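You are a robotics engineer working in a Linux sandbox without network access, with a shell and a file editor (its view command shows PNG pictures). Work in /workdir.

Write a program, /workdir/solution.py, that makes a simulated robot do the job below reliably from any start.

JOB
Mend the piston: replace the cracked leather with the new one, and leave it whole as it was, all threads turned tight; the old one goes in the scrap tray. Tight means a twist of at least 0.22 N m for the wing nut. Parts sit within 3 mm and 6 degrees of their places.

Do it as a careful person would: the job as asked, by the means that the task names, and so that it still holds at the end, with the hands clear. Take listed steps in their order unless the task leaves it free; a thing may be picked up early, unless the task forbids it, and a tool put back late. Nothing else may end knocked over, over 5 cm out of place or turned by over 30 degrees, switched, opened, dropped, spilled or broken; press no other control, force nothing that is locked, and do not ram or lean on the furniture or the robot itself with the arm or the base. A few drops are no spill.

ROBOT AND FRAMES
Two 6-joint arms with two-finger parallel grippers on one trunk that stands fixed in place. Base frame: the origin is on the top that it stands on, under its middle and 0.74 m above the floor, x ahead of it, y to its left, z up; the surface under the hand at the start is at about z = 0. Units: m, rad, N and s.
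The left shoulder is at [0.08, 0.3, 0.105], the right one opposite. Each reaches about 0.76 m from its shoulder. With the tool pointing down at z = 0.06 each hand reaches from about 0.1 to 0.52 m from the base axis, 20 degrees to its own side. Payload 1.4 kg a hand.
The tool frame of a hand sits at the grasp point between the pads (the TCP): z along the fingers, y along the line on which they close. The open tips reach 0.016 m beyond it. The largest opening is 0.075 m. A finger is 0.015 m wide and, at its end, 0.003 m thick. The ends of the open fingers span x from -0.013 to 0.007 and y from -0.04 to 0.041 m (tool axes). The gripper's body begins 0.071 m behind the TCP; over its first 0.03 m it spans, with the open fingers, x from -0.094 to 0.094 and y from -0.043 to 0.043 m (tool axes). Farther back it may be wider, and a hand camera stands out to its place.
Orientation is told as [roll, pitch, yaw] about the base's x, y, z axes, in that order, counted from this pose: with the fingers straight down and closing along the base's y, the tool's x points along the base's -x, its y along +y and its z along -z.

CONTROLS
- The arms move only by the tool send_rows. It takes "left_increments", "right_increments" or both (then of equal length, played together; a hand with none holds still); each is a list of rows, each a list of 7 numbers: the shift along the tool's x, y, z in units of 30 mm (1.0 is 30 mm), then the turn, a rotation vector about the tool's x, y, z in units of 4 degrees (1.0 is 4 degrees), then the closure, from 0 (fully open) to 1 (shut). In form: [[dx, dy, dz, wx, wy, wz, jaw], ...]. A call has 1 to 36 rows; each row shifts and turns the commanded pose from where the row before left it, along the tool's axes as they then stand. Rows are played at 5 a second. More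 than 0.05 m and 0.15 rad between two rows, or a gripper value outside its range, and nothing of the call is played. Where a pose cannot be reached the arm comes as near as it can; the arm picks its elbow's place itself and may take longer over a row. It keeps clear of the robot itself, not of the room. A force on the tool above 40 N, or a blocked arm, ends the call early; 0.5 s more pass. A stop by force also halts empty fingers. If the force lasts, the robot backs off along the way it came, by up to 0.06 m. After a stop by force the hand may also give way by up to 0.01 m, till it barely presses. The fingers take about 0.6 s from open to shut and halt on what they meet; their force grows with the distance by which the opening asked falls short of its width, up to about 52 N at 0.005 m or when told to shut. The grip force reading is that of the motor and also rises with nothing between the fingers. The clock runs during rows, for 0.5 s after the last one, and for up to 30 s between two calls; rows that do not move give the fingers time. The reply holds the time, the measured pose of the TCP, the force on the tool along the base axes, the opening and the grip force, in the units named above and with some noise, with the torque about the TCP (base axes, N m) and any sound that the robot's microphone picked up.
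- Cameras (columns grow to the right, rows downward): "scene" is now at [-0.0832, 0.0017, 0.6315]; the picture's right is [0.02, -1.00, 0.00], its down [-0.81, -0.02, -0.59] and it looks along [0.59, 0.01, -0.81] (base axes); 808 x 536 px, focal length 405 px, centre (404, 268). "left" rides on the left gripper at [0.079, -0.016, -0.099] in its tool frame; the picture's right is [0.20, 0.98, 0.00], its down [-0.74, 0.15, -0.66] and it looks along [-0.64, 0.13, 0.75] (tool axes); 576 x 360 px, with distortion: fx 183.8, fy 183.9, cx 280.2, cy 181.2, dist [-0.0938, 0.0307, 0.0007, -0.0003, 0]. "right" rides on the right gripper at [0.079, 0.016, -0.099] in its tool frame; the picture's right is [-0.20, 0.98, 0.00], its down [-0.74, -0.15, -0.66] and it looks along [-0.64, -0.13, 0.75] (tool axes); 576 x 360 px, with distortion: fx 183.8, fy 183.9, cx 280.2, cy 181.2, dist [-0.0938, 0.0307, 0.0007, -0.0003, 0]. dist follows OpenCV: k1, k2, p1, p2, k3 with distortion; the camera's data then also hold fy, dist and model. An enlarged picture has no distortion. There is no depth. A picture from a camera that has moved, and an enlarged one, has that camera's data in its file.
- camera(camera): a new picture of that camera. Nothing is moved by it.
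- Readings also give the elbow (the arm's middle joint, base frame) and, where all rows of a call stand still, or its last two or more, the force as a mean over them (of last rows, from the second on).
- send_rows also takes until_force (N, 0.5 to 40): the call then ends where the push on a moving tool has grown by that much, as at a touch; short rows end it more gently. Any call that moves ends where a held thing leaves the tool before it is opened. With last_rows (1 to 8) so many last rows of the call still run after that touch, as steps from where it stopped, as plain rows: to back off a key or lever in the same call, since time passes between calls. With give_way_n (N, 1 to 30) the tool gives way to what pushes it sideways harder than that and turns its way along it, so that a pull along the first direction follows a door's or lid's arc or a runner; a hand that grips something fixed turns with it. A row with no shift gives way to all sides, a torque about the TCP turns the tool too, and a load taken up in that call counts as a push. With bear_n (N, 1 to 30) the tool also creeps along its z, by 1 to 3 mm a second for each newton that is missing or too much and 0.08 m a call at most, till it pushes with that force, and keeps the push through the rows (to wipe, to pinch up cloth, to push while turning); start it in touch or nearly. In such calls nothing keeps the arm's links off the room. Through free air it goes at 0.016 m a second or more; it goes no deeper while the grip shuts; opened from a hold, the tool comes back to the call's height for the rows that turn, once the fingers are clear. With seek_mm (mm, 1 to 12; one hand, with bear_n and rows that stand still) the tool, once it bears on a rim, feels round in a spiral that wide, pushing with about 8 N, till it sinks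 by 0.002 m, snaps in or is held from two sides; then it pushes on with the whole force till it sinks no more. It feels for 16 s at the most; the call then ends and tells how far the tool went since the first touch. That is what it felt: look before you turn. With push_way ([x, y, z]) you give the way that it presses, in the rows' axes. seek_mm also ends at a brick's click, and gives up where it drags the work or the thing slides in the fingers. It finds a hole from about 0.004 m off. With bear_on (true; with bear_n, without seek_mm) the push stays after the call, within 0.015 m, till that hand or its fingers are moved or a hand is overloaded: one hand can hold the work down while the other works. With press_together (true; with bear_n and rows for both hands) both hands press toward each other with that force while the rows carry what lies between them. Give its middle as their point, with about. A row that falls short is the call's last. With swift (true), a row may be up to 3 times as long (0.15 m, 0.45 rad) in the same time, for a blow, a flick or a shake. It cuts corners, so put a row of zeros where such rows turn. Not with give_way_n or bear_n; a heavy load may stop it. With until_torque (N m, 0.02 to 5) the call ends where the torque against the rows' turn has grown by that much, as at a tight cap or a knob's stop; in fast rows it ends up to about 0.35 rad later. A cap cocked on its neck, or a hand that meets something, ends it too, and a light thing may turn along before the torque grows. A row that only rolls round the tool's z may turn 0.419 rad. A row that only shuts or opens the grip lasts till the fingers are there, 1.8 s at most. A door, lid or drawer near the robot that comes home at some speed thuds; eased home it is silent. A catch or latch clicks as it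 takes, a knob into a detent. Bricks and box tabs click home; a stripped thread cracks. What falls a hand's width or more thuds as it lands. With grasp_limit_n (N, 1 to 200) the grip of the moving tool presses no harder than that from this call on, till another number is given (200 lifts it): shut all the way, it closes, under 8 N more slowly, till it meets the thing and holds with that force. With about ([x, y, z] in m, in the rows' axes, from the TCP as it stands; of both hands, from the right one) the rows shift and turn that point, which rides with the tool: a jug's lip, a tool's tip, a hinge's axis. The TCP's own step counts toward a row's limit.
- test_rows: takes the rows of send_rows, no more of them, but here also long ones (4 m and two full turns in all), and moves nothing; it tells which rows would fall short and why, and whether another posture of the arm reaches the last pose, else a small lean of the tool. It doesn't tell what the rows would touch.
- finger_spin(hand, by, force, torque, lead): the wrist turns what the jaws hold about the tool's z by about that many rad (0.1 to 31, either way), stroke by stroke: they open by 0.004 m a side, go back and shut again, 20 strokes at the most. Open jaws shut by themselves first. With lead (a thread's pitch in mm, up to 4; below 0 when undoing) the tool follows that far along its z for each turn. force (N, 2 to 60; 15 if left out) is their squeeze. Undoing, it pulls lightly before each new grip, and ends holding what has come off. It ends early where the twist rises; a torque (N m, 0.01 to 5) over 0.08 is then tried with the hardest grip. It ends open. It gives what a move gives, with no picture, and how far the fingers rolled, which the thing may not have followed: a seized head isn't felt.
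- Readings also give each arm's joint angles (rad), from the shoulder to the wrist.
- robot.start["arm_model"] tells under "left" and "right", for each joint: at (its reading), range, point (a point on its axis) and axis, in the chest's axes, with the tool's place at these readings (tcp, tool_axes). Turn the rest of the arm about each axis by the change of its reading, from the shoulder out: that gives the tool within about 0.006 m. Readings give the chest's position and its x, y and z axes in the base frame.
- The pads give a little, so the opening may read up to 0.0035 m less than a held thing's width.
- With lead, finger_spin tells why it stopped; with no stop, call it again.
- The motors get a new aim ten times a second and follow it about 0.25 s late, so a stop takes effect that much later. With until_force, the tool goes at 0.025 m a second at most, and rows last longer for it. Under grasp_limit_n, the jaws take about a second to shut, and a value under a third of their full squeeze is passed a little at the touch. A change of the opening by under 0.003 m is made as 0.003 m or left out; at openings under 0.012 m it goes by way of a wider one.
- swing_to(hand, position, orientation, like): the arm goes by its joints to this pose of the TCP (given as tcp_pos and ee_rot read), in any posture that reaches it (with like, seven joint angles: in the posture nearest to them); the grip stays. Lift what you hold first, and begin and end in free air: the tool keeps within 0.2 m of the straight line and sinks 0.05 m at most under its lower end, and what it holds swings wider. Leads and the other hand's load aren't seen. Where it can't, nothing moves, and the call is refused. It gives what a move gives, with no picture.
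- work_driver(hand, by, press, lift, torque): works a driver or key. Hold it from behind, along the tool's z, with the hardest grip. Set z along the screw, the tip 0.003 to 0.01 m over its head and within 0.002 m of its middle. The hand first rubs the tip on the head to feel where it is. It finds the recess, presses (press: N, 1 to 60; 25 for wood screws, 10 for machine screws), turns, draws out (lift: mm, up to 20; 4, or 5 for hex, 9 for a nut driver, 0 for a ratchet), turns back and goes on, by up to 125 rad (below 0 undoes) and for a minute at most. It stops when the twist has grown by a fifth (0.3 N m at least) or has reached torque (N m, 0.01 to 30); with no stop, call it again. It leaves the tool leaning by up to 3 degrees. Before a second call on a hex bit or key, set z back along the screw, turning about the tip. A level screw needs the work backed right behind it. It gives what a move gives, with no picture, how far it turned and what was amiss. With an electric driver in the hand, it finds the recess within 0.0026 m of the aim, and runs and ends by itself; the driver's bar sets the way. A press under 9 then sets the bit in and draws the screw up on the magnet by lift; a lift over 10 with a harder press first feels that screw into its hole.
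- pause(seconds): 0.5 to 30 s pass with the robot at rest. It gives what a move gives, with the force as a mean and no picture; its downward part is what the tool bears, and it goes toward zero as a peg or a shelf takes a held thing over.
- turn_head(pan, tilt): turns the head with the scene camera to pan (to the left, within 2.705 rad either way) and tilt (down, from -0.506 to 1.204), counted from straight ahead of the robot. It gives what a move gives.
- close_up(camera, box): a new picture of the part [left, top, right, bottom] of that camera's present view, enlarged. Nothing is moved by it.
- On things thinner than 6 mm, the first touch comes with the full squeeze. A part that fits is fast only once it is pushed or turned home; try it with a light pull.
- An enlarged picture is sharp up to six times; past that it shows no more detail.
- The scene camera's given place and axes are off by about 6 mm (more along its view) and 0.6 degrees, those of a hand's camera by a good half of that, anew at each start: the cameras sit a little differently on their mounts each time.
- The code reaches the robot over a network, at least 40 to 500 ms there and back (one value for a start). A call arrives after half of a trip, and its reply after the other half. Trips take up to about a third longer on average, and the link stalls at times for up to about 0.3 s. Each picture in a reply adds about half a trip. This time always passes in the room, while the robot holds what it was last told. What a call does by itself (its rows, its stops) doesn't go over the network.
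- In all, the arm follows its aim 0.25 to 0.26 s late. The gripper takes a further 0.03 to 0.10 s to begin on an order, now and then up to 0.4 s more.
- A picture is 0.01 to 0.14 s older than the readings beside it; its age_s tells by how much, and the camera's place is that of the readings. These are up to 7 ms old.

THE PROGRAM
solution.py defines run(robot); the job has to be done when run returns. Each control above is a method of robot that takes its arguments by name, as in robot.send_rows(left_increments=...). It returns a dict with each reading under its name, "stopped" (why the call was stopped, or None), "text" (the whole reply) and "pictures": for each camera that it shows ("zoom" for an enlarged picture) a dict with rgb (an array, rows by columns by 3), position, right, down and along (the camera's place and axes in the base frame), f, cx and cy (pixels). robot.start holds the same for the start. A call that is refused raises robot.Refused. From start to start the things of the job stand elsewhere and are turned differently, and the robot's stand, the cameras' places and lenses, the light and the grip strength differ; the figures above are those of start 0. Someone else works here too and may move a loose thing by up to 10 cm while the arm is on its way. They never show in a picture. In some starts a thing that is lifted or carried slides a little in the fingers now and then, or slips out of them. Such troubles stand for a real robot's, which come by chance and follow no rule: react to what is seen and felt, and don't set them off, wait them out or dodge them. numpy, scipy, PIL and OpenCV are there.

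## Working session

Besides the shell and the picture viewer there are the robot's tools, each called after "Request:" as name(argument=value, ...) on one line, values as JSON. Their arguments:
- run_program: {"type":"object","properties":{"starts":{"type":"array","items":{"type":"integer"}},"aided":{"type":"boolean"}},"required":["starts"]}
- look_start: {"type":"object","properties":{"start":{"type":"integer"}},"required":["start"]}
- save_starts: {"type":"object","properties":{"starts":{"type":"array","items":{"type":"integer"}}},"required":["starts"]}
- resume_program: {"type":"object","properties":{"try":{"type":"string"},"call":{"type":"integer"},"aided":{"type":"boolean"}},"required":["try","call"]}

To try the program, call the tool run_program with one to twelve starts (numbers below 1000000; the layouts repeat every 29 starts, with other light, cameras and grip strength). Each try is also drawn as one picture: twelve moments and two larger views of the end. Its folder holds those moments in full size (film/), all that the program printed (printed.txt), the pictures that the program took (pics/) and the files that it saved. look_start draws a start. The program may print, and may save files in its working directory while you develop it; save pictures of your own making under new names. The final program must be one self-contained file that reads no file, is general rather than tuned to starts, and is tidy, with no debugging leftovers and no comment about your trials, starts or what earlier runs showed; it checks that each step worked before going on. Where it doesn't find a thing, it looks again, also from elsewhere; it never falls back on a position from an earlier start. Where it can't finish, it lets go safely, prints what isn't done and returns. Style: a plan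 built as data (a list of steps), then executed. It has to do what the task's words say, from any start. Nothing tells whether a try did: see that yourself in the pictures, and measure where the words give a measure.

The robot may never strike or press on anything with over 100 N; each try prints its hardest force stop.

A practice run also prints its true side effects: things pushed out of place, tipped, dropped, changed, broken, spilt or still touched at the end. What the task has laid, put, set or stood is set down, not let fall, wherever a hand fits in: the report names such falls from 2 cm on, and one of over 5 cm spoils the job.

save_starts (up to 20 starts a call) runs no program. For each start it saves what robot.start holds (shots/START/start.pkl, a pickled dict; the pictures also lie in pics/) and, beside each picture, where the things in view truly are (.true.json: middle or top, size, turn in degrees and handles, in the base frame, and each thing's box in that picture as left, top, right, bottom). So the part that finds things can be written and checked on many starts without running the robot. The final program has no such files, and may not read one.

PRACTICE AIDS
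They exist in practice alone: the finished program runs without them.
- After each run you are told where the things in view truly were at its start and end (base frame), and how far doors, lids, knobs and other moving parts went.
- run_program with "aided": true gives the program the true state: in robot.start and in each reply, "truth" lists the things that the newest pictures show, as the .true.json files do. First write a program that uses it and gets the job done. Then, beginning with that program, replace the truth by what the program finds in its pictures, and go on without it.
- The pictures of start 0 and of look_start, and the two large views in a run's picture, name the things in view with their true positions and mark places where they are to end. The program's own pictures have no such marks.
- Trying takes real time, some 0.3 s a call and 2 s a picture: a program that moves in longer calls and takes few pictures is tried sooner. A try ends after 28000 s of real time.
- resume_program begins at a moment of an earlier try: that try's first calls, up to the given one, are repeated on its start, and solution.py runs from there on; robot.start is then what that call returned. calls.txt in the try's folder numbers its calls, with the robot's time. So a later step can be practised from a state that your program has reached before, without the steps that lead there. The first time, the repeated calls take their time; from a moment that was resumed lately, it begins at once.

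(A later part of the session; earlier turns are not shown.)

```bash
cd /workdir/dev; cat c1_base.py c2_vision.py
```

```text
"""Mend the piston: strip its rod, swap the cracked leather for the new one, build it up again."""
from contextlib import suppress
from dataclasses import dataclass, replace
from functools import lru_cache
from itertools import product

import cv2
import numpy as np
from scipy.spatial.distance import cdist
from scipy.spatial.transform import Rotation

MM = 1e-3
DEG = np.pi / 180
X, Y, Z = np.eye(3)
TOOL_DOWN = np.diag([-1.0, 1.0, -1.0])


class Trouble(Exception):
    """A step did not work out."""


class Stopped(Trouble):
    """A move ended early."""


class Missing(Trouble):
    """A search of the whole table found nothing."""


class Wedged(Trouble):
    """A part lies where the fingers cannot get at it."""


# ---------------------------------------------------------------- geometry

def norm(v):
    return float(np.linalg.norm(v))


def unit(v):
    return v / np.maximum(np.linalg.norm(v, axis=-1, keepdims=True), 1e-12)


def rotation(vector):
    return Rotation.from_rotvec(vector).as_matrix()


def rotvec(matrix):
    return Rotation.from_matrix(matrix).as_rotvec()


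def angle(a, b):
    return float(np.arctan2(norm(np.cross(a, b)), a @ b))


def swing(a, b):
    """The shortest rotation that takes direction a to direction b."""
    return rotation(unit(np.cross(a, b)) * angle(a, b))


def wrap(value, period=2 * np.pi):
    return (value + period / 2) % period - period / 2


class Pose:
    """A rigid frame with origin p and axes R."""

    def __init__(self, p=(0, 0, 0), R=np.eye(3)):
        self.p, self.R = np.array(p, float), np.array(R, float)

    def __matmul__(self, other):
        return Pose(self(other.p), self.R @ other.R)

    def __call__(self, points):
        return np.asarray(points) @ self.R.T + self.p

    @property
    def axis(self):
        return self.R[:, 2]

    def inverse(self):
        return Pose(-self.R.T @ self.p, self.R.T)

    def shifted(self, by):
        return Pose(self.p + by, self.R)

    def raised(self, height):
        return self.shifted(self.axis * height)

    def turned(self, matrix, about):
        return Pose(about + matrix @ (self.p - about), matrix @ self.R)

    def toward(self, other, share):
        return Pose(self.p + (other.p - self.p) * share,
                    self.R @ rotation(rotvec(self.R.T @ other.R) * share))


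def spun(degrees):
    return Pose(R=rotation(Z * degrees * DEG))


# ---------------------------------------------------------------- seeing

class Shape:
    """Edge model, in mm: turned profiles (radius, height), a pair of flat wings, free lines."""
    CELL = 0.1
    WING = 2.0

    def __init__(self, profiles=(), wing=None, lines=(), step=1.2):
        self.profiles = [np.array(p, float) for p in profiles]
        self.round = wing is None and not lines
        self.step = step
        self.solid = self._raster(self.profiles)
        self.wing = None if wing is None else self._raster([np.array(wing, float)])
        lines = list(lines)
        if wing is not None:
            lines += [[(side * r, face * self.WING, z) for r, z in wing] for side in (-1, 1) for face in (-1, 1)]
        edges = [self._line(a, b) for line in lines for a, b in zip(line, line[1:])]
        edges += [self._circle(r, z) for p in self.profiles for r, z in p if r > 0]
        self.fixed = np.vstack(edges)

    def _raster(self, polygons):
        cells = np.zeros((1800, 320), np.uint8)
        for polygon in polygons:
            cv2.fillPoly(cells, [np.round((polygon + [0, 1]) / self.CELL).astype(np.int32)], 1)
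        return cv2.erode(cells, np.ones((5, 5), np.uint8)) > 0

    def _line(self, a, b):
        a, b = np.array(a, float), np.array(b, float)
        n = max(2, int(norm(b - a) / self.step))
        return np.c_[a + np.outer((np.arange(n) + 0.5) / n, b - a), np.tile(unit(b - a), (n, 1))]

    def _circle(self, r, z):
        t = np.linspace(0, 2 * np.pi, max(30, int(2 * np.pi * r / self.step)), endpoint=False)
        return np.c_[r * np.cos(t), r * np.sin(t), z + 0 * t, -np.sin(t), np.cos(t), 0 * t]

    def _outlines(self, eye):
        distance, bearing = np.hypot(*eye[:2]), np.arctan2(eye[1], eye[0])
        for profile in self.profiles:
            for (r0, z0), (r1, z1) in zip(profile, profile[1:]):
                if z1 - z0 > 1.5:
                    cosine = (r0 + (r1 - r0) / (z1 - z0) * (eye[2] - z0)) / max(distance, 1e-6)
                    if abs(cosine) < 1:
                        for t in (bearing + np.arccos(cosine), bearing - np.arccos(cosine)):
                            yield self._line((r0 * np.cos(t), r0 * np.sin(t), z0), (r1 * np.cos(t), r1 * np.sin(t), z1))

    def _radius(self, x, y):
        return np.hypot(x, y)

    def _inside(self, cells, r, z):
        return cells[np.clip(((z + 1) / self.CELL).astype(int), 0, cells.shape[0] - 1),
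                     np.clip((r / self.CELL).astype(int), 0, cells.shape[1] - 1)]

    def hides(self, points, eye):
        """Which of the points (m, own frame) lie behind this shape, as seen from eye."""
        reach = np.r_[np.arange(0.5, 8, 0.5), np.arange(8, 90, 1.5)]
        x, y, z = np.moveaxis(points[:, None] / MM + unit(eye - points)[:, None] * reach[:, None], 2, 0)
        hit = self._inside(self.solid, self._radius(x, y), z)
        if self.wing is not None:
            hit |= (abs(y) < self.WING - 0.2) & self._inside(self.wing, abs(x), z)
        return hit.any(1)

    def edges(self, eye):
        """Points (m) and directions of the edges that show from eye."""
        edges = np.vstack([self.fixed, *self._outlines(eye / MM)])
        edges = edges[~self.hides(edges[:, :3] * MM, eye)]
        return edges[:, :3] * MM, edges[:, 3:]


class Basin(Shape):
    """A profile that runs round a rectangle instead of an axis; core is half its length and width."""

    def __init__(self, profile, core, step):
        self.core = np.array(core)
        super().__init__([profile], step=step)
        self.round = False

    def _circle(self, r, z):
        corners = [(*(self.core * signs + r * np.array([np.cos(t), np.sin(t)])), z)
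                   for k, signs in enumerate([(1, 1), (-1, 1), (-1, -1), (1, -1)]) for t in np.linspace(k, k + 1, 4) * np.pi / 2]
        return np.vstack([self._line(a, b) for a, b in zip(corners, corners[1:] + corners[:1])])

    def _outlines(self, eye):
        return []

    def _radius(self, x, y):
        return np.hypot(np.maximum(abs(x) - self.core[0], 0), np.maximum(abs(y) - self.core[1], 0))


class View:
    """A picture with its camera; the camera's z looks along, x is right and y is down."""

    def __init__(self, picture, shift=0.0):
        axes = np.array([picture["right"], picture["down"], picture["along"]], float).T
        self.camera = Pose(np.array(picture["position"]) + shift, Rotation.from_matrix(axes).as_matrix())
        self.f, self.centre = picture["f"], np.array([picture["cx"], picture["cy"]]) - 0.5
        self.dist = picture.get("dist", (0, 0))
        self.rgb = np.asarray(picture["rgb"])
        self.size = np.array(self.rgb.shape[1::-1])
        self.image = cv2.GaussianBlur(self.rgb.astype(np.float32), (0, 0), 0.8)
        self.covers = []
        self._directions = None

    def project(self, points):
        v = self.camera.inverse()(points)
        flat = v[..., :2] / np.maximum(v[..., 2:], 1e-3)
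        r2 = np.minimum((flat ** 2).sum(-1, keepdims=True), 6)
        return self.centre + self.f * flat * (1 + self.dist[0] * r2 + self.dist[1] * r2 ** 2)

    def shows(self, pixels, margin=4):
        return ((pixels > margin) & (pixels < self.size - 1 - margin)).all(-1)

    def sample(self, pixels):
        pixels = pixels.astype(np.float32)
        return cv2.remap(self.image, pixels[..., 0], pixels[..., 1], cv2.INTER_LINEAR, borderMode=cv2.BORDER_REPLICATE)

    def warmth(self, points):
        """How much redder the picture is at these points than on the whole."""
        here, whole = [np.median(colours.reshape(-1, 3), 0) + 4 for colours in (self.sample(self.project(points)[None]), self.image[::8, ::8])]
        return float(np.log(here[0] / here[2] * whole[2] / whole[0]))

    def directions(self):
        """Per pixel, the direction of the edge there as a doubled angle, weighted by its clearness."""
        if self._directions is None:
            image = cv2.GaussianBlur(np.sqrt(self.image + 4), (0, 0), 0.7)
            gx, gy = cv2.Sobel(image, cv2.CV_32F, 1, 0) / 8, cv2.Sobel(image, cv2.CV_32F, 0, 1) / 8
            xx, yy, xy = (gx * gx).sum(2), (gy * gy).sum(2), (gx * gy).sum(2)
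            total = xx + yy + 0.12 ** 2
            self._directions = cv2.GaussianBlur(np.dstack([(xx - yy) / total, 2 * xy / total]), (0, 0), 1.5)
        return self._directions

    def outline(self, shape, pose):
        """The shape's edges that show here: their points in space, pixels and pixel normals."""
        points, tangents = shape.edges(pose.inverse()(self.camera.p))
        points, tangents = pose(points), tangents @ pose.R.T
        pixels = self.project(points)
        keep = self.shows(pixels)
        for cover, at in self.covers:
            keep &= ~cover.hides(at.inverse()(points), at.inverse()(self.camera.p))
        points, pixels = points[keep], pixels[keep]
        along = unit(self.project(points + tangents[keep] * 1e-4) - pixels)
        return points, pixels, np.c_[-along[:, 1], along[:, 0]]

    def match(self, pixels, normals, reach):
        """How far along each normal the nearest edge of the picture lies, and how clear it is."""
        steps = np.arange(-np.ceil(2 * reach) - 1, np.ceil(2 * reach) + 1.1, 0.5)
        line = pixels[:, None] + normals[:, None] * steps[:, None]
        across = np.c_[normals[:, 1], -normals[:, 0]][:, None]
        colours = sum(self.sample(line + across * k) for k in (-2, 0, 2)) / 3
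        slope = np.linalg.norm(colours[:, 2:] - colours[:, :-2], axis=2)
        a, b, c = slope[:, :-2], slope[:, 1:-1], slope[:, 2:]
        strength = np.where((b >= c) & (b > a), b, 0) / (2 * np.sqrt(colours[:, 2:-2].mean(2) + 4))
        best = (strength / (strength + 0.3) * np.exp(-0.5 * (steps[2:-2] / reach) ** 2)).argmax(1)
        pick = np.arange(len(best)), best
        fine = np.clip(0.5 * (a - c)[pick] / np.minimum((a - 2 * b + c)[pick], -1e-6), -0.5, 0.5)
        return steps[2:-2][best] + 0.5 * fine, np.clip((strength[pick] - 0.08) / 0.2, 0, 1)


def search(view, shape, guesses, reach, depths=(0,)):
    """Slide each guess over the picture by up to reach; gives (score, pose), best first."""
    field, found = view.directions(), []
    for guess in guesses:
        points, _, normals = view.outline(shape, guess)
        if len(points) < max(20, len(shape.fixed) / 10):
            continue
        sight = points.mean(0) - view.camera.p
        doubled = np.c_[normals[:, 0] ** 2 - normals[:, 1] ** 2, 2 * normals[:, 0] * normals[:, 1]]
        for depth in depths:
            back = unit(sight) * depth
            scale = (sight + back) @ view.camera.axis / view.f
            span = int(min(reach / scale, 300)) + 1
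            pixels = np.round(view.project(points + back)).astype(int)
            low, high = pixels.min(0), pixels.max(0) + 1
            template = np.zeros((*(high - low)[::-1], 2), np.float32)
            np.add.at(template, tuple((pixels - low).T[::-1]), doubled)
            move = np.array([[1, 0, span - low[0]], [0, 1, span - low[1]]], np.float32)
            window = cv2.warpAffine(field, move, tuple(int(v) for v in high - low + 2 * span), flags=cv2.INTER_NEAREST)
            _, score, _, where = cv2.minMaxLoc(cv2.matchTemplate(window, template, cv2.TM_CCORR))
            slide = view.camera.R[:, :2] @ (np.array(where) - span) * scale
            found.append((score / len(points), guess.shifted(back + slide)))
    return sorted(found, key=lambda entry: -entry[0])


def refine(views, shape, pose, tilt=10 * DEG, reaches=(5, 3, 2, 1.5, 1.2)):
    """Fit the shape's edges to those of the pictures; gives the share that agrees, and the pose.

    tilt tells how far the axis is expected to differ from that of the given pose."""
    first, share = pose, 0.0
    for reach in reaches:
        outlines = [(view, *view.outline(shape, pose)) for view in views]
        outlines = [entry for entry in outlines if len(entry[1])]
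        if sum(len(entry[1]) for entry in outlines) < 20:
            return 0.0, pose
        middle = np.vstack([entry[1] for entry in outlines]).mean(0)
        rows = []
        for view, points, pixels, normals in outlines:
            shift = np.stack([((view.project(points + e * 1e-5) - pixels) * normals).sum(1) for e in np.eye(3)], 1) / 1e-5
            rows.append(np.c_[shift, np.cross(points - middle, shift) @ pose.R, np.c_[view.match(pixels, normals, reach)]])
        rows = np.vstack(rows)
        jacobian, miss, clear = rows[:, :6], rows[:, 6], rows[:, 7]
        stiff = np.array([1e4, 1e4, 1e4, 10 / tilt ** 2, 10 / tilt ** 2, 1e12 if shape.round else 100])
        pull = stiff * np.r_[0, 0, 0, rotvec(pose.R.T @ first.R)[:2], 0]
        change = np.zeros(6)
        for _ in range(5):
            weighted = jacobian.T * clear / (1 + ((miss - jacobian @ change) / (reach / 2)) ** 2)
            change = np.linalg.solve(weighted @ jacobian + np.diag(stiff), weighted @ miss + pull)
        pose = pose.turned(rotation(pose.R @ change[3:]), middle).shifted(change[:3])
        share = float((clear * (abs(miss - jacobian @ change) < 1)).mean())
    return share, pose


def distinct(found, count, least):
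    """The first poses of a search that differ from one another."""
    kept = []
    for _, pose in found:
        if len(kept) < count and all(norm(pose.p - other.p) + 0.03 * norm(pose.R - other.R) > least for other in kept):
            kept.append(pose)
    return kept


def locate(view, shape, guesses, reach, depth, tilt=10 * DEG, rise=np.inf):
    """Find the shape within reach (across the view), depth (along it) and rise (upward) of one of the guesses."""
    def near(poses, across, along):
        found = search(view, shape, poses, across, np.linspace(-along, along, 2 * int(np.ceil(along / 0.005)) + 1))
        return [(score, pose) for score, pose in found if abs(pose.p[2] - guesses[0].p[2]) < rise]

    def best_of(found):
        poses = [pose for _, pose in found[:2]] + distinct(found, 4, 0.004) + distinct(found, 4, 0.012)
        fits = [refine([view], shape, pose, tilt) for pose in dict.fromkeys(poses)]
        fits += [refine([view], shape, pose, tilt, (8, 6, 5, 4, 3, 2, 1.5, 1.2)) for pose in poses[:1]]
        return max(fits, key=lambda fit: fit[0], default=(0.0, guesses[0]))

    found = near(guesses, reach, depth)
    if reach > 0.015:
        found = near(distinct(found, 5, reach / 3), reach / 2, depth / 2)
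    share, pose = best_of(found)
    if len(guesses) > 1 and not shape.round:
        pose = pose.turned(swing(pose.axis, max((guess.axis for guess in guesses), key=pose.axis.dot)), pose.p)
        return best_of(near([pose @ spun(turn) for turn in range(-9, 10, 2)], 0.003, 0.003))
    return share, pose


def grid(middle, reach, spacing):
    """Points on the table, as far from the middle as reach tells for x and y."""
    xs, ys = [np.linspace(m - r, m + r, int(np.ceil(2 * r / spacing - 1e-6)) + 1) for m, r in zip(middle, reach)]
    return np.array([(x, y, 0) for x in xs for y in ys])


def grounded(view, pose, stance):
    """The pose, moved along the line of sight till it has the stance on the table."""
    eye = view.camera.p
    return Pose(eye + (pose.p - eye) * (eye[2] - stance.p[2]) / (eye[2] - pose.p[2]), stance.R)


def scan(view, shape, stances, middle, reach, spacing):
    """Where the shape may stand on the table around a point; gives poses, the likeliest first."""
    places = grid(middle, reach, spacing)
    places = places[view.shows(view.project(places))]
    rough = [(score, grounded(view, pose, stance)) for stance in stances
             for score, pose in search(view, shape, [stance.shifted(place) for place in places], 0.6 * spacing)]
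    kept = distinct(sorted(rough, key=lambda entry: -entry[0]), 16, 0.012)
    fits = [refine([view], shape, pose, 4 * DEG) for _, pose in search(view, shape, kept, 0.008)[:8]]
    return [pose for share, pose in sorted(fits, key=lambda fit: -fit[0]) if share > 0.4]


class Camera:
    """One of the robot's cameras; shift tells how far it sits from where it is said to be."""

    def __init__(self, robot, name):
        self.robot, self.name = robot, name
        self.whole = View(robot.start["pictures"][name])
        self.shift = np.zeros(3)

    def zoom(self, points, margin):
        """An enlarged picture that holds these points, with a margin (m) around them."""
        whole = self.whole
        pad = margin * whole.f / np.linalg.norm(points - whole.camera.p, axis=1).min()
        pixels = whole.project(points)
        low, high = np.clip([pixels.min(0) - pad, pixels.max(0) + pad], 0, whole.size)
        half = whole.size / 2 * np.clip(((high - low) / whole.size).max(), 1 / 6, 0.9)
        middle = np.clip((low + high) / 2, half, whole.size - half)
        box = [int(round(v)) for v in (*(middle - half), *(middle + half))]
        return View(self.robot.close_up(camera=self.name, box=box)["pictures"]["zoom"], self.shift)
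```

```bash
cd /workdir/dev; cat c3_parts.py c5_bench.py; cat t_dir.py
```

```text
# ---------------------------------------------------------------- the things

SURE = 0.45     # the share of a thing's edges that has to agree with a picture


@dataclass(frozen=True)
class Grip:
    """How a part is held. Heights count from its foot, sideways offsets from its axis."""
    width: float                # the opening while it is held
    tips: float                 # height of the fingertips
    opening: float              # before and after
    force: float = 40
    give: float = 0.004         # how far the opening may be from the width
    aside: float = 0.0
    tilt: float = 20 * DEG
    turn: float = 0.0           # how far the hand is turned from the heading that suits the part
    shrink: float = 0.0         # how much smaller the squeezed part looks


def balls(points, radius):
    return np.c_[points, np.full(len(points), radius)]


def column(foot, radius, height):
    return balls(np.linspace(foot, foot + Z * height, int(height / radius) + 2), radius)


def clearance(a, b):
    return float((cdist(a[:, :3], b[:, :3]) - a[:, 3:] - b[:, 3]).min())


class Thing:
    """Something to look for and keep clear of; turns lists the ways it may stand, about the vertical."""

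    def __init__(self, name, shape, turns=(0,), bulk=np.zeros((0, 4)), sure=SURE):
        self.name, self.shape, self.sure = name, shape, sure
        self.points = shape.fixed[::max(1, len(shape.fixed) // 120), :3] * MM
        self.height = shape.fixed[:, 2].max() * MM
        self.bulk = np.vstack([balls(self.points, 0.001), bulk])
        self.stances, self.fallen = [spun(turn) for turn in turns], []

    def bulk_at(self, pose):
        return np.c_[pose(self.bulk[:, :3]), self.bulk[:, 3]]

    def base(self, pose):
        """The point under the thing's middle, as low as its lowest edge."""
        return np.r_[pose(Z * self.height / 2)[:2], pose(self.points)[:, 2].min()]

    def lift(self, pose):
        """How far the thing at this pose floats over the table."""
        return float(self.base(pose)[2] - self.points[:, 2].min())


class Part(Thing):
    """A turned part: its sections as (radius, height) in mm, and the height of its foot on the rod.

    It may lean or fall over by any of the given angles; once fallen, it is taken with the second grip."""

    def __init__(self, name, profiles, seat, grip, falls=(), fallen_grip=None, weight=0.0, wing=None, sure=SURE):
        step = min(1.2, np.vstack(profiles)[:, 0].max() / 16)
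        super().__init__(name, Shape(profiles, wing, step=step), range(0, 180, 12) if wing else (0,), sure=sure)
        self.profiles, self.seat, self.weight = profiles, seat, weight
        self.grip, self.fallen_grip = grip, fallen_grip
        lying = [spun(turn) @ Pose(R=rotation(X * fall * DEG)) for fall in falls for turn in range(0, 360 if fall < 180 else 1, 20)]
        self.fallen = [pose.shifted(-self.base(pose)) for pose in lying]

    def flipped(self, pose):
        """The frame at the part's other end."""
        return pose @ Pose(Z * self.height, rotation(X * np.pi))

    def handle(self, pose):
        """The upright frame that a grip on the part counts from."""
        if upright(pose):
            return pose
        x, y, z = pose(Z * self.fallen_grip.tips)
        return Pose((x, y, max(z - 0.004, self.base(pose)[2] + 0.003) - self.fallen_grip.tips))


def upright(pose):
    return pose.axis[2] > 0.8


CUP = np.array([(5.5, 0), (25.3, 0), (27.5, 2.3), (28.5, 15), (25.5, 15), (24, 3.3), (5.5, 3.3)])
SPOOL = np.array([(5.5, 1), (6.5, 0), (21, 0), (22.5, 2), (22.5, 6), (15, 11), (15, 20.5), (24, 23), (24, 30), (5.5, 30)])
SQUASH = Grip(0.033, 0.005, 0.075, force=8, give=0.025, tilt=25 * DEG)       # across a leather
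PULL = replace(SQUASH, width=0.052, tips=0.002, force=25, give=0.007)        # the same, while it clings to the seat
PINCH = Grip(0.0036, 0.007, 0.024, give=0.002, aside=0.0265, tilt=35 * DEG)  # on its wall
RUBBER = Grip(0.0425, 0.0045, 0.068, force=9, give=0.003, shrink=0.023)
OLD = Part("cracked leather", [CUP], 0.066, PINCH, [28, 152, 180], SQUASH, sure=0.3)
NEW = Part("new leather", [CUP], 0.066, PINCH, [28, 152, 180], SQUASH)
SEAT = Part("valve seat", [SPOOL], 0.069, Grip(0.047, 0.019, 0.072, force=50),
            [86, 180], Grip(0.046, 0.0265, 0.072, force=50), weight=3.0)
PAIR = Part("valve seat in the cracked leather", [CUP, SPOOL + [0, 3]], 0.066, replace(SEAT.grip, tips=0.022),
            [104, 180], Grip(0.05, 0.0295, 0.075, force=50, give=0.008), weight=3.1)
DISC = Part("valve disc", [[(5.5, 0), (22, 0), (22, 9), (5.5, 9)]], 0.099, RUBBER, [25, 90], RUBBER)
WEIGHT = Part("valve weight", [[(5.5, 0), (18.5, 0), (20.5, 2), (20.5, 8), (14, 14), (14, 21), (13, 22), (5.5, 22)]], 0.108,
              Grip(0.027, 0.014, 0.055), [117, 180], Grip(0.04, 0.005, 0.066, force=50), weight=1.3)
COLLAR = Part("collar", [[(5.5, 0), (9.8, 0), (10.5, 0.7), (10.5, 11.3), (9.8, 12), (5.5, 12)]], 0.130,
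              Grip(0.020, 0.003, 0.048), [90], Grip(0.020, 0.006, 0.046))
NUT = Part("wing nut", [[(5.25, 0), (12, 0), (9.5, 13), (5.25, 13)]], 0.142, Grip(0.023, 0.002, 0.052),
           [101, 124], Grip(0.048, 0.016, 0.072, give=0.006), wing=[(11.3, 4), (24, 11.5), (25, 22), (18.5, 24), (9.5, 13)])

ROD = [(0, 57.5), (24, 57.5), (24, 66), (5, 66), (5, 135), (5, 148.5), (4, 149), (4, 152), (0, 152)]
ROD_TOP = 0.152
ROD_GAP = 0.014     # the widest opening of fingers that hold the bare rod
PITCH = 0.0015
THREAD = np.linspace(NUT.seat, ROD_TOP, 3)      # heights that the nut may have on the rod
VISE = Thing("vise", Shape(lines=[[(33, 59.5, 8), (-33, 59.5, 8), (-33, -59.5, 8), (33, -59.5, 8), (33, 59.5, 8)]], step=3), range(0, 180, 6),
             np.vstack([balls([(x, y, 0.022) for x in (-0.007, 0.007) for y in (-0.014, 0, 0.014)], 0.02), column(Z * 0.04, 0.006, 0.11)]))


@lru_cache(None)
def piston_with(*parts):
    """The rod with these parts on it; only what is round is looked for."""
    profiles = [np.array(profile) + [0, part.seat / MM] for part in parts for profile in part.profiles]
    return Thing("piston", Shape([ROD] + profiles), bulk=np.vstack([VISE.bulk] + [column(Z * 0.157, 0.025, 0)] * (NUT in parts)), sure=0.35)


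TRAY = Thing("scrap tray", Basin([(0, 0), (11.3, 1), (12, 23), (9.2, 23.7), (8, 4.5), (0, 4)], (58, 38), step=2.5), turns=range(0, 180, 9))
TRAY_PLAY = np.array([0.046, 0.026])    # how far from its middle a leather can lie in it
TRAY_FLOOR = 0.004
LEAFLET = Thing("leaflet", Shape(lines=[[(0, -210, 2), (0, 210, 2), (152, 210, 265), (152, -210, 265), (0, -210, 2)]], step=8),
                turns=range(-32, 33, 4),
                bulk=balls([(0.008 + 0.152 * up, y, 0.265 * up) for up in np.linspace(0, 1, 16) for y in np.linspace(-0.2, 0.2, 21)], 0.012))
FINGERS = Thing("fingers", Shape(lines=[[(6.1, s * 45.4, -13), (7.4, s * 39.1, 12.3), (7.4, s * 37.5, 12.3), (-4.2, s * 37.7, 13.7),
                                         (-16, s * 37.5, -0.4)] for s in (-1, 1)], step=0.4))
TIP = np.array([0.0015, 0, 0.013])      # between the fingertips, in the tool's frame


# ---------------------------------------------------------------- the bench

def headings(middle, widest=120):
    """Headings about a middle one, the nearest first."""
    return [middle + turn * DEG for turn in sorted(range(-widest, widest + 1, 15), key=abs)]


def apart(a, b):
    return norm((a - b)[:2])


class Bench:
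    """What stands where, how to find it, and how to get about between the things."""
    AMPLE, SCANT = 0.025, 0.008     # room around the hand

    def __init__(self, robot):
        self.places = {}    # poses of the things that are known to be on the table
        self.hints = {}     # where things were last
        self.finds = {}     # where searches have found them so far
        self.arms = left, right = Arm(robot, "left", self.hints), Arm(robot, "right", self.hints)
        left.other, right.other = right, left
        self.head = Camera(robot, "scene")
        self.stack = [PAIR, DISC, WEIGHT, COLLAR, NUT]
        self.rod = None

    @property
    def piston(self):
        return piston_with(*self.stack)

    def obstacles(self, ignore=None):
        """Balls that cover the head's mast, the arms' feet and all that stands on the table."""
        things = {**self.places, **({self.piston: self.rod} if self.rod else {})}
        feet = [balls(arm.base + np.outer(np.linspace(-0.08, 0.08, 9), Y), 0.042) for arm in self.arms]
        return np.vstack([column(np.zeros(3), 0.052, 0.6), *feet] + [thing.bulk_at(pose) for thing, pose in things.items() if thing is not ignore])

    def choose(self, arm, options, poses, gap, obstacles=None, floor=-0.06, least=SCANT):
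        """The first option whose tool poses are well in reach and have ample room, else the best; and its room."""
        obstacles, best = self.obstacles() if obstacles is None else obstacles, (None, least)
        for option in options:
            room = self.AMPLE
            for pose in poses(option):
                joints = arm.solve(pose)
                barred = any(norm(pose.p - bar.p) < 0.05 and norm(pose.R - bar.R) < 0.15 for bar in arm.barred)
                sunk = pose(arm.BODY[:, :3])[:, 2].min() < 0.002
                room = -1.0 if barred or sunk or arm.slack(joints) < 0.04 else min(room, 0.2 * arm.slack(joints))
                if room > best[1]:
                    room = min(room, arm.room(joints, gap, obstacles, floor, lenience=10))
                if room <= best[1]:
                    break
            else:
                best = option, room
                if room == self.AMPLE:
                    break
        return best

    def go(self, arm, goal):
        """Go to a pose through free air, no higher than it takes."""
        arm.resync()
        arm.aside, other = False, arm.other
        obstacles, best = np.vstack([self.obstacles(), *other.bulk(other.joints, other.gap)]), (-1.0, None)
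        for out, straight, height in product((0.0, 0.06), (True, False), (0.0, 0.07, 0.11, 0.15, 0.19, 0.22, 0.25, 0.29)):
            try:
                path = arm.route(goal, height, out, straight)
            except Trouble:
                continue
            rooms = [arm.room(joints, arm.gap, obstacles) for joints in path]
            spare = min(rooms) - min(self.AMPLE, rooms[0], rooms[-1])
            if spare > -0.003:
                return arm.follow(path, free=True)
            if min(rooms) > max(best[0], self.SCANT):
                best = min(rooms), path
        if best[1] is None:
            arm.barred.append(goal)
            raise Trouble("no free way for the arm")
        arm.follow(best[1], free=True)

    def retire(self, arm):
        """Take the hand aside, high over the table."""
        if not arm.aside:
            heading = arm.outward * 25 * DEG
            self.go(arm, Pose(arm.base + rotation(Z * heading) @ (0.21, 0, 0.16), hand_axes(heading, 15 * DEG)))
            arm.aside = True

    def travel(self, arm, goal):
        """Go to a pose, once the other hand has made way."""
        self.retire(arm.other)
        self.go(arm, goal)

    def see(self, arm, thing, guess, reach, stances=(Pose(),), rise=np.inf):
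        """Take a close picture of the thing, and give its pose."""
        view = arm.zoom(guess(thing.points), reach + 0.05 * (thing is TRAY))
        view.covers = [(arm.part.shape, arm.pose @ arm.held)] if arm.part else []
        share, pose = locate(view, thing.shape, [guess @ stance for stance in stances], reach, reach, rise=rise)
        if share < thing.sure:
            raise Trouble(f"the {thing.name} is not where it was expected")
        return pose

    def look_out(self, arm, point, turn):
        """Bring the hand camera to where it overlooks the table around a point; tells whether it could."""
        def poses(heading):
            return [Pose(point + rotation(Z * heading) @ (-0.09, 0, height), hand_axes(heading, 8 * DEG))]

        for height in (0.14, 0.19):
            heading, _ = self.choose(arm, headings(arm.bearing(point) + turn, 30), poses, arm.gap)
            if heading is not None:
                with suppress(Trouble):
                    self.travel(arm, poses(heading)[0])
                    return True
        return False

    def outlooks(self, hint):
        """Bring one camera after the other into place; yields it with the area that it is to search."""
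        def from_hands(point, turn):
            for arm in sorted(self.arms, key=lambda each: (each.part is not None, apart(each.base, point))):
                if self.look_out(arm, point, turn):
                    yield arm, point, (0.12, 0.12), 0.04
                    return

        table = (0.28, 0.0), (0.21, 0.48), 0.06
        if hint is not None:
            yield from from_hands(hint * [1, 1, 0], 0)
        yield self.head, *table
        for arm in self.arms:
            self.retire(arm)
        yield self.head, *table
        tiles = sorted(grid((0.32, 0), (0.2, 0.5), 0.2), key=lambda tile: 0 if hint is None else apart(tile, hint))
        for tile in tiles:
            yield self.head, tile, (0.12, 0.12), 0.06
        for turn in (0, 50 * DEG, -50 * DEG):
            for tile in tiles:
                yield from from_hands(tile, turn)

    def may_stand(self, thing, pose, view):
        """Whether a thing that seems to be there is on the table, and not an arm, another thing or a picture of one."""
        eye, foot = view.camera.p, grounded(view, pose, Pose()).p
        sight = balls(np.linspace(eye, foot + unit(eye - foot) * 0.03, 100), 0)
        if LEAFLET in self.places and clearance(sight, LEAFLET.bulk_at(self.places[LEAFLET])) < 0.004:
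            return False
        if any(clearance(sight, np.vstack(arm.bulk(arm.joints, arm.gap)[1:])) < -0.025 for arm in self.arms):
            return False
        if thing in (OLD, NEW) and (view.warmth(pose(thing.points * [0.8, 0.8, 1])) > 0.2) != (thing is NEW):
            return False
        if thing is TRAY and self.rod and apart(foot, self.rod.p) < 0.07:
            return False
        return abs(thing.lift(pose)) < 0.045 and all(apart(pose.p, other.p) > 0.025 for known, other in self.places.items() if known is not TRAY)

    def find(self, thing):
        """Search the table for a thing, and give its pose. Where it was found before, it has to show more clearly."""
        hint, finds = self.hints.get(thing), self.finds.setdefault(thing, [])
        for camera, middle, reach, spacing in self.outlooks(hint):
            view, fits = camera.zoom(grid(middle, reach, spacing), 0.03), []
            guesses = scan(view, thing.shape, thing.stances + thing.fallen * (hint is not None), middle, reach, spacing)
            for guess in [guess for guess in guesses if self.may_stand(thing, guess, view)][:4]:
                close = camera.zoom(guess(thing.points), 0.012 + 0.05 * (thing is TRAY))
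                share, pose = locate(close, thing.shape, [guess], 0.012, 0.02)
                share -= 0.07 * sum(apart(pose.p, earlier) < 0.025 for earlier in finds)
                if share > thing.sure + 0.12 and self.may_stand(thing, pose, view):
                    fits.append((share, pose))
            if fits:
                pose = max(fits, key=lambda fit: fit[0])[1]
                finds.append(pose.p)
                return grounded(view, pose, pose.shifted(-Z * thing.lift(pose))) if camera is self.head else pose
        finds.clear()
        if self.rod:
            self.hints[thing] = self.rod.p      # the next try will look on the rod
        raise Missing(f"the {thing.name} is nowhere to be seen")

    def place_of(self, thing):
        if thing not in self.places:
            self.places[thing] = self.find(thing)
        return self.places[thing]

    def forget(self, thing):
        """Have a thing searched for when it is next needed; gives the pose that it had."""
        self.hints[thing] = self.places[thing].p
        return self.places.pop(thing)

    def confirm(self, arm, thing, reach, stances=(Pose(),)):
        """See a thing again where it was; if it has gone, it will be searched for."""
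        self.places[thing] = self.see(arm, thing, self.forget(thing), reach, stances, rise=0.022)
        return self.places[thing]

    def in_tray(self, part):
        middle = self.place_of(part)(Z * part.height / 2)
        return (abs(self.place_of(TRAY).inverse()(middle)[:2]) < TRAY_PLAY).all()

    def hurdles(self, arm, part, pose):
        """What the hand has to keep clear of on its way to a part at this pose."""
        obstacles = np.vstack([self.obstacles(part), column(arm.other.base, 0.1, 0.2)])
        return obstacles[obstacles[:, 2] + obstacles[:, 3] > part.base(pose)[2] + 0.005]

    def free_spot(self, arm, taker):
        """The pose in which the arm sets down what it holds on a clear spot, where the taker can get it.

        A part that will not yet stand there needs room for another turn by the same arm."""
        part, obstacles = arm.part, self.obstacles()
        stands = upright(arm.resting(self.rod.p)[0] @ arm.held)
        grip = part.grip if stands else replace(part.fallen_grip, tilt=Arm.LEAN * DEG)
        taker = taker if stands or part is OLD else arm
        low = obstacles[obstacles[:, 2] < 0.08] * [1, 1, 0, 1]
        spots = sorted(grid((0.28, 0), (0.12, 0.5), 0.02), key=lambda spot: apart(spot, self.rod.p) + 0.7 * apart(spot, taker.base))
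        for clear in (0.08, 0.06, 0.045):
            for spot in spots:
                if clearance(balls([spot], 0), low) > clear and all(0.2 < apart(spot, each.base) < 0.45 for each in (arm, taker)):
                    goal, room = self.choose(arm, arm.resting(spot), lambda pose: [pose], arm.opening, obstacles)
                    if room > 0.25 * clear:
                        pose = goal @ arm.held
                        pose = Pose(spot, swing(pose.axis, Z) @ pose.R) if stands else pose
                        if self.best_grip(taker, part, pose, grip)[1] > 0.25 * clear:
                            return goal
        raise Trouble("no free spot on the table")

    def best_grip(self, arm, part, pose, grip, heading=None, least=SCANT):
        """The grip and heading for taking a part off the table, and the room that they leave.

        On a part that lies on its side, the grip's tilt counts as a lean toward the part's top end."""
        heading = arm.bearing(pose.p) if heading is None else heading
        along = np.cross(pose.R[:, 0], Z) if part is NUT else pose.axis
        along = along * (-1 if along[:2] @ pose.axis[:2] < 0 else 1)
        along = np.arctan2(along[1], along[0]) + grip.turn
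        if abs(pose.axis[2]) < 0.8:
            ways = [(grip, along + np.pi), (replace(grip, tilt=-grip.tilt), along)]
        elif part is NUT:
            ways = [(grip, along + turn * DEG) for turn in (90, -90)]
        else:
            ways = [(replace(grip, aside=aside), way) for way in headings(heading) for aside in {grip.aside, -grip.aside}]
        return self.choose(arm, sorted(ways, key=lambda way: abs(wrap(way[1] - heading))),
                           lambda way: [gripping(part.handle(pose).raised(lift), *way) for lift in (0, 0.03, 0.06)], grip.opening,
                           self.hurdles(arm, part, pose), least=least)


import pickle,glob,re,sys
exec(''.join(open(f).read() for f in sorted(glob.glob('/workdir/dev/c[1-3]_*.py'))))
np.set_printoptions(precision=2,suppress=True)
N=dict(old=OLD,new=NEW,seat=SEAT,pair=PAIR,disc=DISC,weight=WEIGHT,collar=COLLAR,nut=NUT,tray=TRAY)
_S={}
def load(d,k):
    S=_S.setdefault(d,None) or _S.__setitem__(d,pickle.load(open(d+'/shots.pkl','rb'))) or _S[d]
    return View(dict(S[k],rgb=cv2.imread(d+'/'+k+'.jpg')[...,::-1])),S[k]['fits']
def weakest(v,shape,pose):
    _,px,n=v.outline(shape,pose)
    if len(px)<20: return 0,0
    miss,clear=v.match(px,n,1.2); a=clear*(abs(miss)<1)
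    t=np.arange(0,np.pi,np.pi/8); w=(n@np.array([np.cos(t),np.sin(t)]))**4
    return (a@w/w.sum(0)).min(), (a@w).min()/w.sum(0).mean()
if __name__=='__main__':
  rows=[]
  for f in sorted(glob.glob('/workdir/runs/0[45]*/log.txt')):
    d=f[:-8]; infind=False; cur=[]
    for l in open(f):
        if '> find' in l: infind=True; cur=[]
        m=re.search(r'see (\d+) (\w+) ([\d.]+) at',l)
        if infind and m and m[2] in N and m[2]!='tray' and float(m[3])>=.4 and 'new' not in m[2]:
            v,fits=load(d,m[1]); name,q,p,R,_=fits[0]; a,b=weakest(v,N[name].shape,Pose(p,R))
            rows.append((d[-12:],m[1],name,q,a,b,p))
        if '< find' in l or '!!!' in l: infind=False
  pickle.dump(rows,open('/tmp/rows.pkl','wb')); print(len(rows))
  import matplotlib
```

```bash
cd /workdir/dev; cat c4_arm.py
```

```text
# ---------------------------------------------------------------- moving

def hand_axes(heading, tilt=0.0, up=Z):
    """Tool axes with the fingers down, leaning toward the heading, and the camera behind them."""
    return swing(Z, up) @ rotation(Z * heading) @ rotation(-Y * tilt) @ TOOL_DOWN


def gripping(pose, grip, heading):
    """The tool's pose for this grip on a part at this pose; its upper end counts as its top."""
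    R = hand_axes(heading, grip.tilt, pose.axis)
    return Pose(pose([0, 0, grip.tips]) - R @ (TIP + Y * grip.aside), R)


class Arm:
    """One arm with its gripper and hand camera. All poses are in the frame of its own readings."""
    JOINTS = [0, 1, 3, 4, 5, 6]
    FRICTION = np.array([6, 10, 11, 8, 6, 4]) * 1e-3    # how far each joint trails its command, rad
    STIFFNESS = np.array([80, 80, 80, 10, 10, 10])      # N m per rad
    OPEN = 0.075
    FINGER = np.array([(1, 2, 9, 6), (-3, 7, -8, 11), (-6, 16, -30, 19), (-8, 28, -58, 29)]) * MM
    BODY = np.array([(x, y, -78, 10) for x in np.linspace(-88, 88, 14) for y in np.linspace(-37, 37, 6)]
                    + [(x, y, -94, 18) for x in np.linspace(-78, 78, 6) for y in (-27, 27)] + [(0, 0, -130, 40), (0, 0, -170, 40)]) * MM
    LEAN = 36       # degrees that the hand can tilt at the table, with its body clear of it

    def __init__(self, robot, side, hints):
        self.robot, self.side, self.hints = robot, side, hints
        start = robot.start
        model, chest = start["arm_model"][side], np.array(start["chest position"])
        self.rest, self.range = np.array(model["at"])[self.JOINTS], np.array(model["range"])[self.JOINTS]
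        self.pivots, self.axes = np.array(model["point"])[self.JOINTS] + chest, unit(np.array(model["axis"])[self.JOINTS])
        self.rest_pose = Pose(model["tcp"] + chest, Rotation.from_matrix(np.array(model["tool_axes"]).T).as_matrix())
        self.base = self.pivots[0] * [1, 1, 0]
        self.outward = np.sign(self.base[1])
        self.other = None
        self.barred = []                # poses that could not be reached
        self.part = self.held = None    # what it holds, and that part's pose in the tool's frame
        self.square = False             # that part was seen to sit in the fingers as its own grip has it
        self.read(start)
        self.command, self.adrift, self.aside = self.pose, False, False
        self.bias, self.friction, self.way = np.zeros(6), self.FRICTION, np.zeros(6)
        self.closure, self.opening = 0.0, self.OPEN
        self.camera = Camera(robot, side)
        self.mount = self.pose.inverse() @ self.camera.whole.camera
        self.mount_error = np.zeros(3)

    def read(self, reply):
        side = self.side
        self.pose = Pose(reply[f"{side}_tcp_pos"], Rotation.from_euler("xyz", reply[f"{side}_ee_rot"]).as_matrix() @ TOOL_DOWN)
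        self.joints = self.solve(self.pose, np.array(reply[f"{side}_joint angles"])[self.JOINTS])
        self.torque = np.array(reply[f"{side}_wrist_torque"])
        self.gap = reply[f"{side}_finger_gap"]

    def zoom(self, points, margin):
        self.camera.whole.camera = self.pose @ self.mount.shifted(self.mount_error)
        self.camera.shift = self.pose.R @ self.mount_error
        return self.camera.zoom(points, margin)

    def bearing(self, point):
        return float(np.arctan2(*(point - self.base)[1::-1]))

    def forward(self, joints):
        """The tool's pose at these joint angles, its Jacobian, and the joints' places."""
        frame, pivots, axes = Pose(), [], []
        turns = Rotation.from_rotvec(self.axes * (joints - self.rest)[:, None]).as_matrix()
        for pivot, axis, turn in zip(self.pivots, self.axes, turns):
            pivots.append(frame(pivot))
            axes.append(frame.R @ axis)
            frame = frame @ Pose(pivot - turn @ pivot, turn)
        pose = frame @ self.rest_pose
        return pose, np.c_[np.cross(axes, pose.p - np.array(pivots)), axes].T, pivots

    def solve(self, pose, joints=None):
        """The joint angles for a pose, near the given ones; NaN where there are none."""
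        if joints is None:
            joints = self.rest + np.eye(6)[0] * self.axes[0, 2] * self.bearing(pose([0, 0, -0.1]))
        for _ in range(25):
            now, jacobian, _ = self.forward(joints)
            error = np.r_[pose.p - now.p, rotvec(pose.R @ now.R.T)]
            if norm(error) < 1e-5:
                return joints
            step = np.linalg.solve(jacobian.T @ jacobian + 1e-6 * np.eye(6), jacobian.T @ error)
            joints = joints + step / max(1, abs(step).max() / 0.4)
        return joints * np.nan

    def sag(self, joints):
        """The lead that the joints need to bear what the hand holds."""
        if not self.part:
            return np.zeros(6)
        pose, jacobian, _ = self.forward(joints)
        return jacobian.T @ np.r_[Z, np.cross(pose.R @ TIP, Z)] * self.part.weight / self.STIFFNESS

    def slack(self, joints):
        """How far the joint that is nearest to its end stays from it."""
        if np.isnan(joints).any():
            return -1.0
        joints = joints + self.sag(joints)
        return float(np.minimum(joints - self.range[:, 0], self.range[:, 1] - joints).min())

    def within_reach(self, pose):
        """The pose, leant outward about the fingertips as far as the wrist needs it."""
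        axis = unit(np.cross(pose.p - self.base, Z))
        for lean in np.r_[0:10, 10:50:4] * DEG:
            leant = pose.turned(rotation(axis * lean), pose(TIP / 2))
            if self.slack(self.solve(leant)) > 0.03:
                return leant
        raise Trouble("a pose is out of reach")

    def placing(self, frame, heading):
        """The tool's pose that stands the held part on the frame, with that end up which faces the hand."""
        held = self.held if self.held.axis[2] < 0 else self.part.flipped(self.held)
        R = hand_axes(heading, 0, frame.axis)
        R = swing(R @ held.axis, frame.axis) @ R
        return Pose(frame.p - R @ held.p, R)

    def resting(self, spot):
        """Tool poses that rest the held part on the spot, as nearly upright as the hand can get it."""
        axis = self.held.axis * (-np.sign(self.held.axis[2]) if self.part is OLD else 1)
        tilt = max(np.arange(-self.LEAN, self.LEAN + 1) * DEG, key=lambda tilt: (hand_axes(0, tilt) @ axis)[2])
        R = hand_axes(0, tilt)
        stands = angle(R @ axis, Z) < 12 * DEG
        R = swing(R @ axis, Z) @ R if stands else R
        turns = (0, 15, -15, 45, -45) if stands and tilt > -5 * DEG else (90, -90, 75, -75)
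        axes = [Pose(R=rotation(Z * (self.bearing(spot) + turn * DEG)) @ R) for turn in turns]
        return [pose.shifted(spot - self.part.base(pose @ self.held)) for pose in axes]

    def bulk(self, joints, gap):
        """Balls that cover the hand with what it holds, the forearm, and the upper arm."""
        pose, _, pivots = self.forward(joints)
        finger = self.FINGER + [0, gap / 2, 0, 0]
        hand = np.vstack([finger, finger * [1, -1, 1, 1], self.BODY, [*self.mount.p, 0.024]]
                         + ([self.part.bulk_at(self.held)[::3]] if self.part else []))
        return (np.c_[pose(hand[:, :3]), hand[:, 3]], balls([*np.linspace(pivots[2], pivots[3], 6), pivots[4]], 0.04),
                balls(np.linspace(pivots[1], pivots[2], 10), 0.048))

    def room(self, joints, gap, obstacles, floor=0.0, lenience=1):
        """How far the arm stays from the obstacles, from itself and from the table.

        The upper arm's balls are generous; an overlap with them is divided by the lenience."""
        hand, forearm, upper_arm = self.bulk(joints, gap)
        own, fold = np.vstack([hand, forearm]), clearance(hand, upper_arm)
        return min(clearance(own, obstacles), max(fold, fold / lenience), float((own[:, 2] - own[:, 3]).min()) - floor)

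    def play(self, commands, **options):
        """Play commanded poses as rows."""
        poses = [self.command]
        for command in commands:
            start = poses[-1]
            n = int(max(norm(command.p - start.p) / 0.048, norm(rotvec(start.R.T @ command.R)) / 0.148)) + 1
            poses += [start.toward(command, k / n) for k in range(1, n + 1)]
        for first in range(0, len(poses) - 1, 36):
            batch = poses[first:first + 37]
            steps = [a.inverse() @ b for a, b in zip(batch, batch[1:])]
            rows = [[float(v) for v in (*step.p / 0.03, *rotvec(step.R) / (4 * DEG), self.closure)] for step in steps]
            reply = self.robot.send_rows(**{f"{self.side}_increments": rows}, **options)
            self.read(reply)
            self.other.read(reply)
            self.command, short = batch[-1], "out of reach" in reply["text"] and np.abs(rows)[:, :6].max() > 1e-6
            trouble = reply["stopped"] or short and "the arm fell short"
            if short or trouble and "force" in trouble:
                self.barred.append(batch[-1])
            for arm in (self, self.other):
                if trouble:
                    arm.command, arm.adrift = arm.pose, True
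            if self.part and self.gap < min(0.4 * self.part.grip.width, 0.006):
                trouble = f"the {self.part.name} slipped from the fingers"
                self.hints[self.part], self.part = self.pose.p, None
            if trouble:
                raise Stopped(trouble)

    def resync(self):
        """After a stop, give the command a known pose again. The hand has to be in free air."""
        if self.adrift:
            pose, like = self.pose, np.zeros(7)
            like[self.JOINTS] = self.joints
            with suppress(self.robot.Refused):
                self.read(self.robot.swing_to(hand=self.side, position=pose.p.tolist(), like=like.tolist(),
                                              orientation=Rotation.from_matrix(pose.R @ TOOL_DOWN).as_euler("xyz").tolist()))
                self.command, self.adrift = pose, False

    def follow(self, path, free=False):
        """Go through the joint angles, leading each joint by its friction and its load.

        If the hand is free, touching nothing, the error that is left corrects these leads."""
        commands, last = [], self.joints
        for joints in path:
            moving = abs(joints - last) > 7e-4
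            self.way, last = np.where(moving, np.sign(joints - last), self.way), np.where(moving, joints, last)
            aim = joints + self.sag(joints) + self.bias + self.friction * self.way
            commands.append(self.forward(np.clip(aim, self.range[:, 0] + 0.002, self.range[:, 1] - 0.002))[0])
        self.play(commands + commands[-1:])
        if free:
            goal = self.forward(path[-1])[0]
            if norm(goal(TIP) - self.pose(TIP)) > (0.02 if self.part else 0.016):
                self.barred.append(goal)
                raise Stopped("the hand met something")
            error = np.nan_to_num(path[-1] - self.joints)
            self.bias = np.clip(self.bias + 0.6 * np.clip(error, -0.025, 0.025), -0.045, 0.045)
            self.friction = np.clip(self.friction + 0.25 * np.clip(error, -0.005, 0.005) * self.way, 0.4 * self.FRICTION, 1.8 * self.FRICTION)

    def line(self, goals, joints, step=0.02):
        """Joint angles along straight lines through the goals."""
        path, start = [], self.forward(joints)[0]
        for goal in goals:
            n = int(max(norm(goal.p - start.p) / step, norm(rotvec(start.R.T @ goal.R)) / 0.14)) + 1
            for k in range(1, n + 1):
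                joints = self.solve(start.toward(goal, k / n), joints)
                if self.slack(joints) < -0.1:
                    raise Trouble("a pose is out of reach")
                path.append(joints)
            start = goal
        return path

    def move(self, *goals, step=0.005, free=False):
        self.follow(self.line(goals, self.joints, step), free)

    def relax(self):
        """Stop pressing on whatever the hand touches."""
        self.way = np.zeros(6)
        self.move(self.pose)

    def sweep(self, joints, goal):
        """Joint angles that change evenly, from the given ones to those of a pose."""
        last = self.solve(goal)
        if self.slack(last) < 0:
            raise Trouble("a pose is out of reach")
        n = int(max(norm(goal.p - self.forward(joints)[0].p) / 0.02, abs(last - joints).max() / 0.1)) + 1
        return list(np.linspace(joints, last, n + 1)[1:])

    def route(self, goal, height, out, straight):
        """Joint angles that rise to the height and move out, straight or turning the hand, swing over and sink to the goal."""
        def over(pose):
            shift = Z * max(height - pose.p[2], 0) + rotation(Z * self.bearing(pose.p)) @ X * out
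            return self.within_reach(pose.shifted(shift)) if shift.any() else pose

        first, last = over(self.pose if straight else Pose(self.pose.p, goal.R)), over(goal)
        path = self.line([first], self.joints) if straight else self.sweep(self.joints, first)
        path += self.sweep(path[-1], last)
        return path + self.line([goal], path[-1])

    def open(self, opening=None):
        """Open the fingers; by default as far as they were before they shut."""
        self.opening = opening or self.opening
        self.closure, self.part = 1 - self.opening / self.OPEN, None
        self.play([self.command] * 2)

    def shut(self, grip):
        self.closure = 1.0
        self.play([self.command] * 2, grasp_limit_n=grip.force)
        if abs(self.gap - grip.width) > grip.give:
            raise Trouble("the fingers did not close on the part")
```

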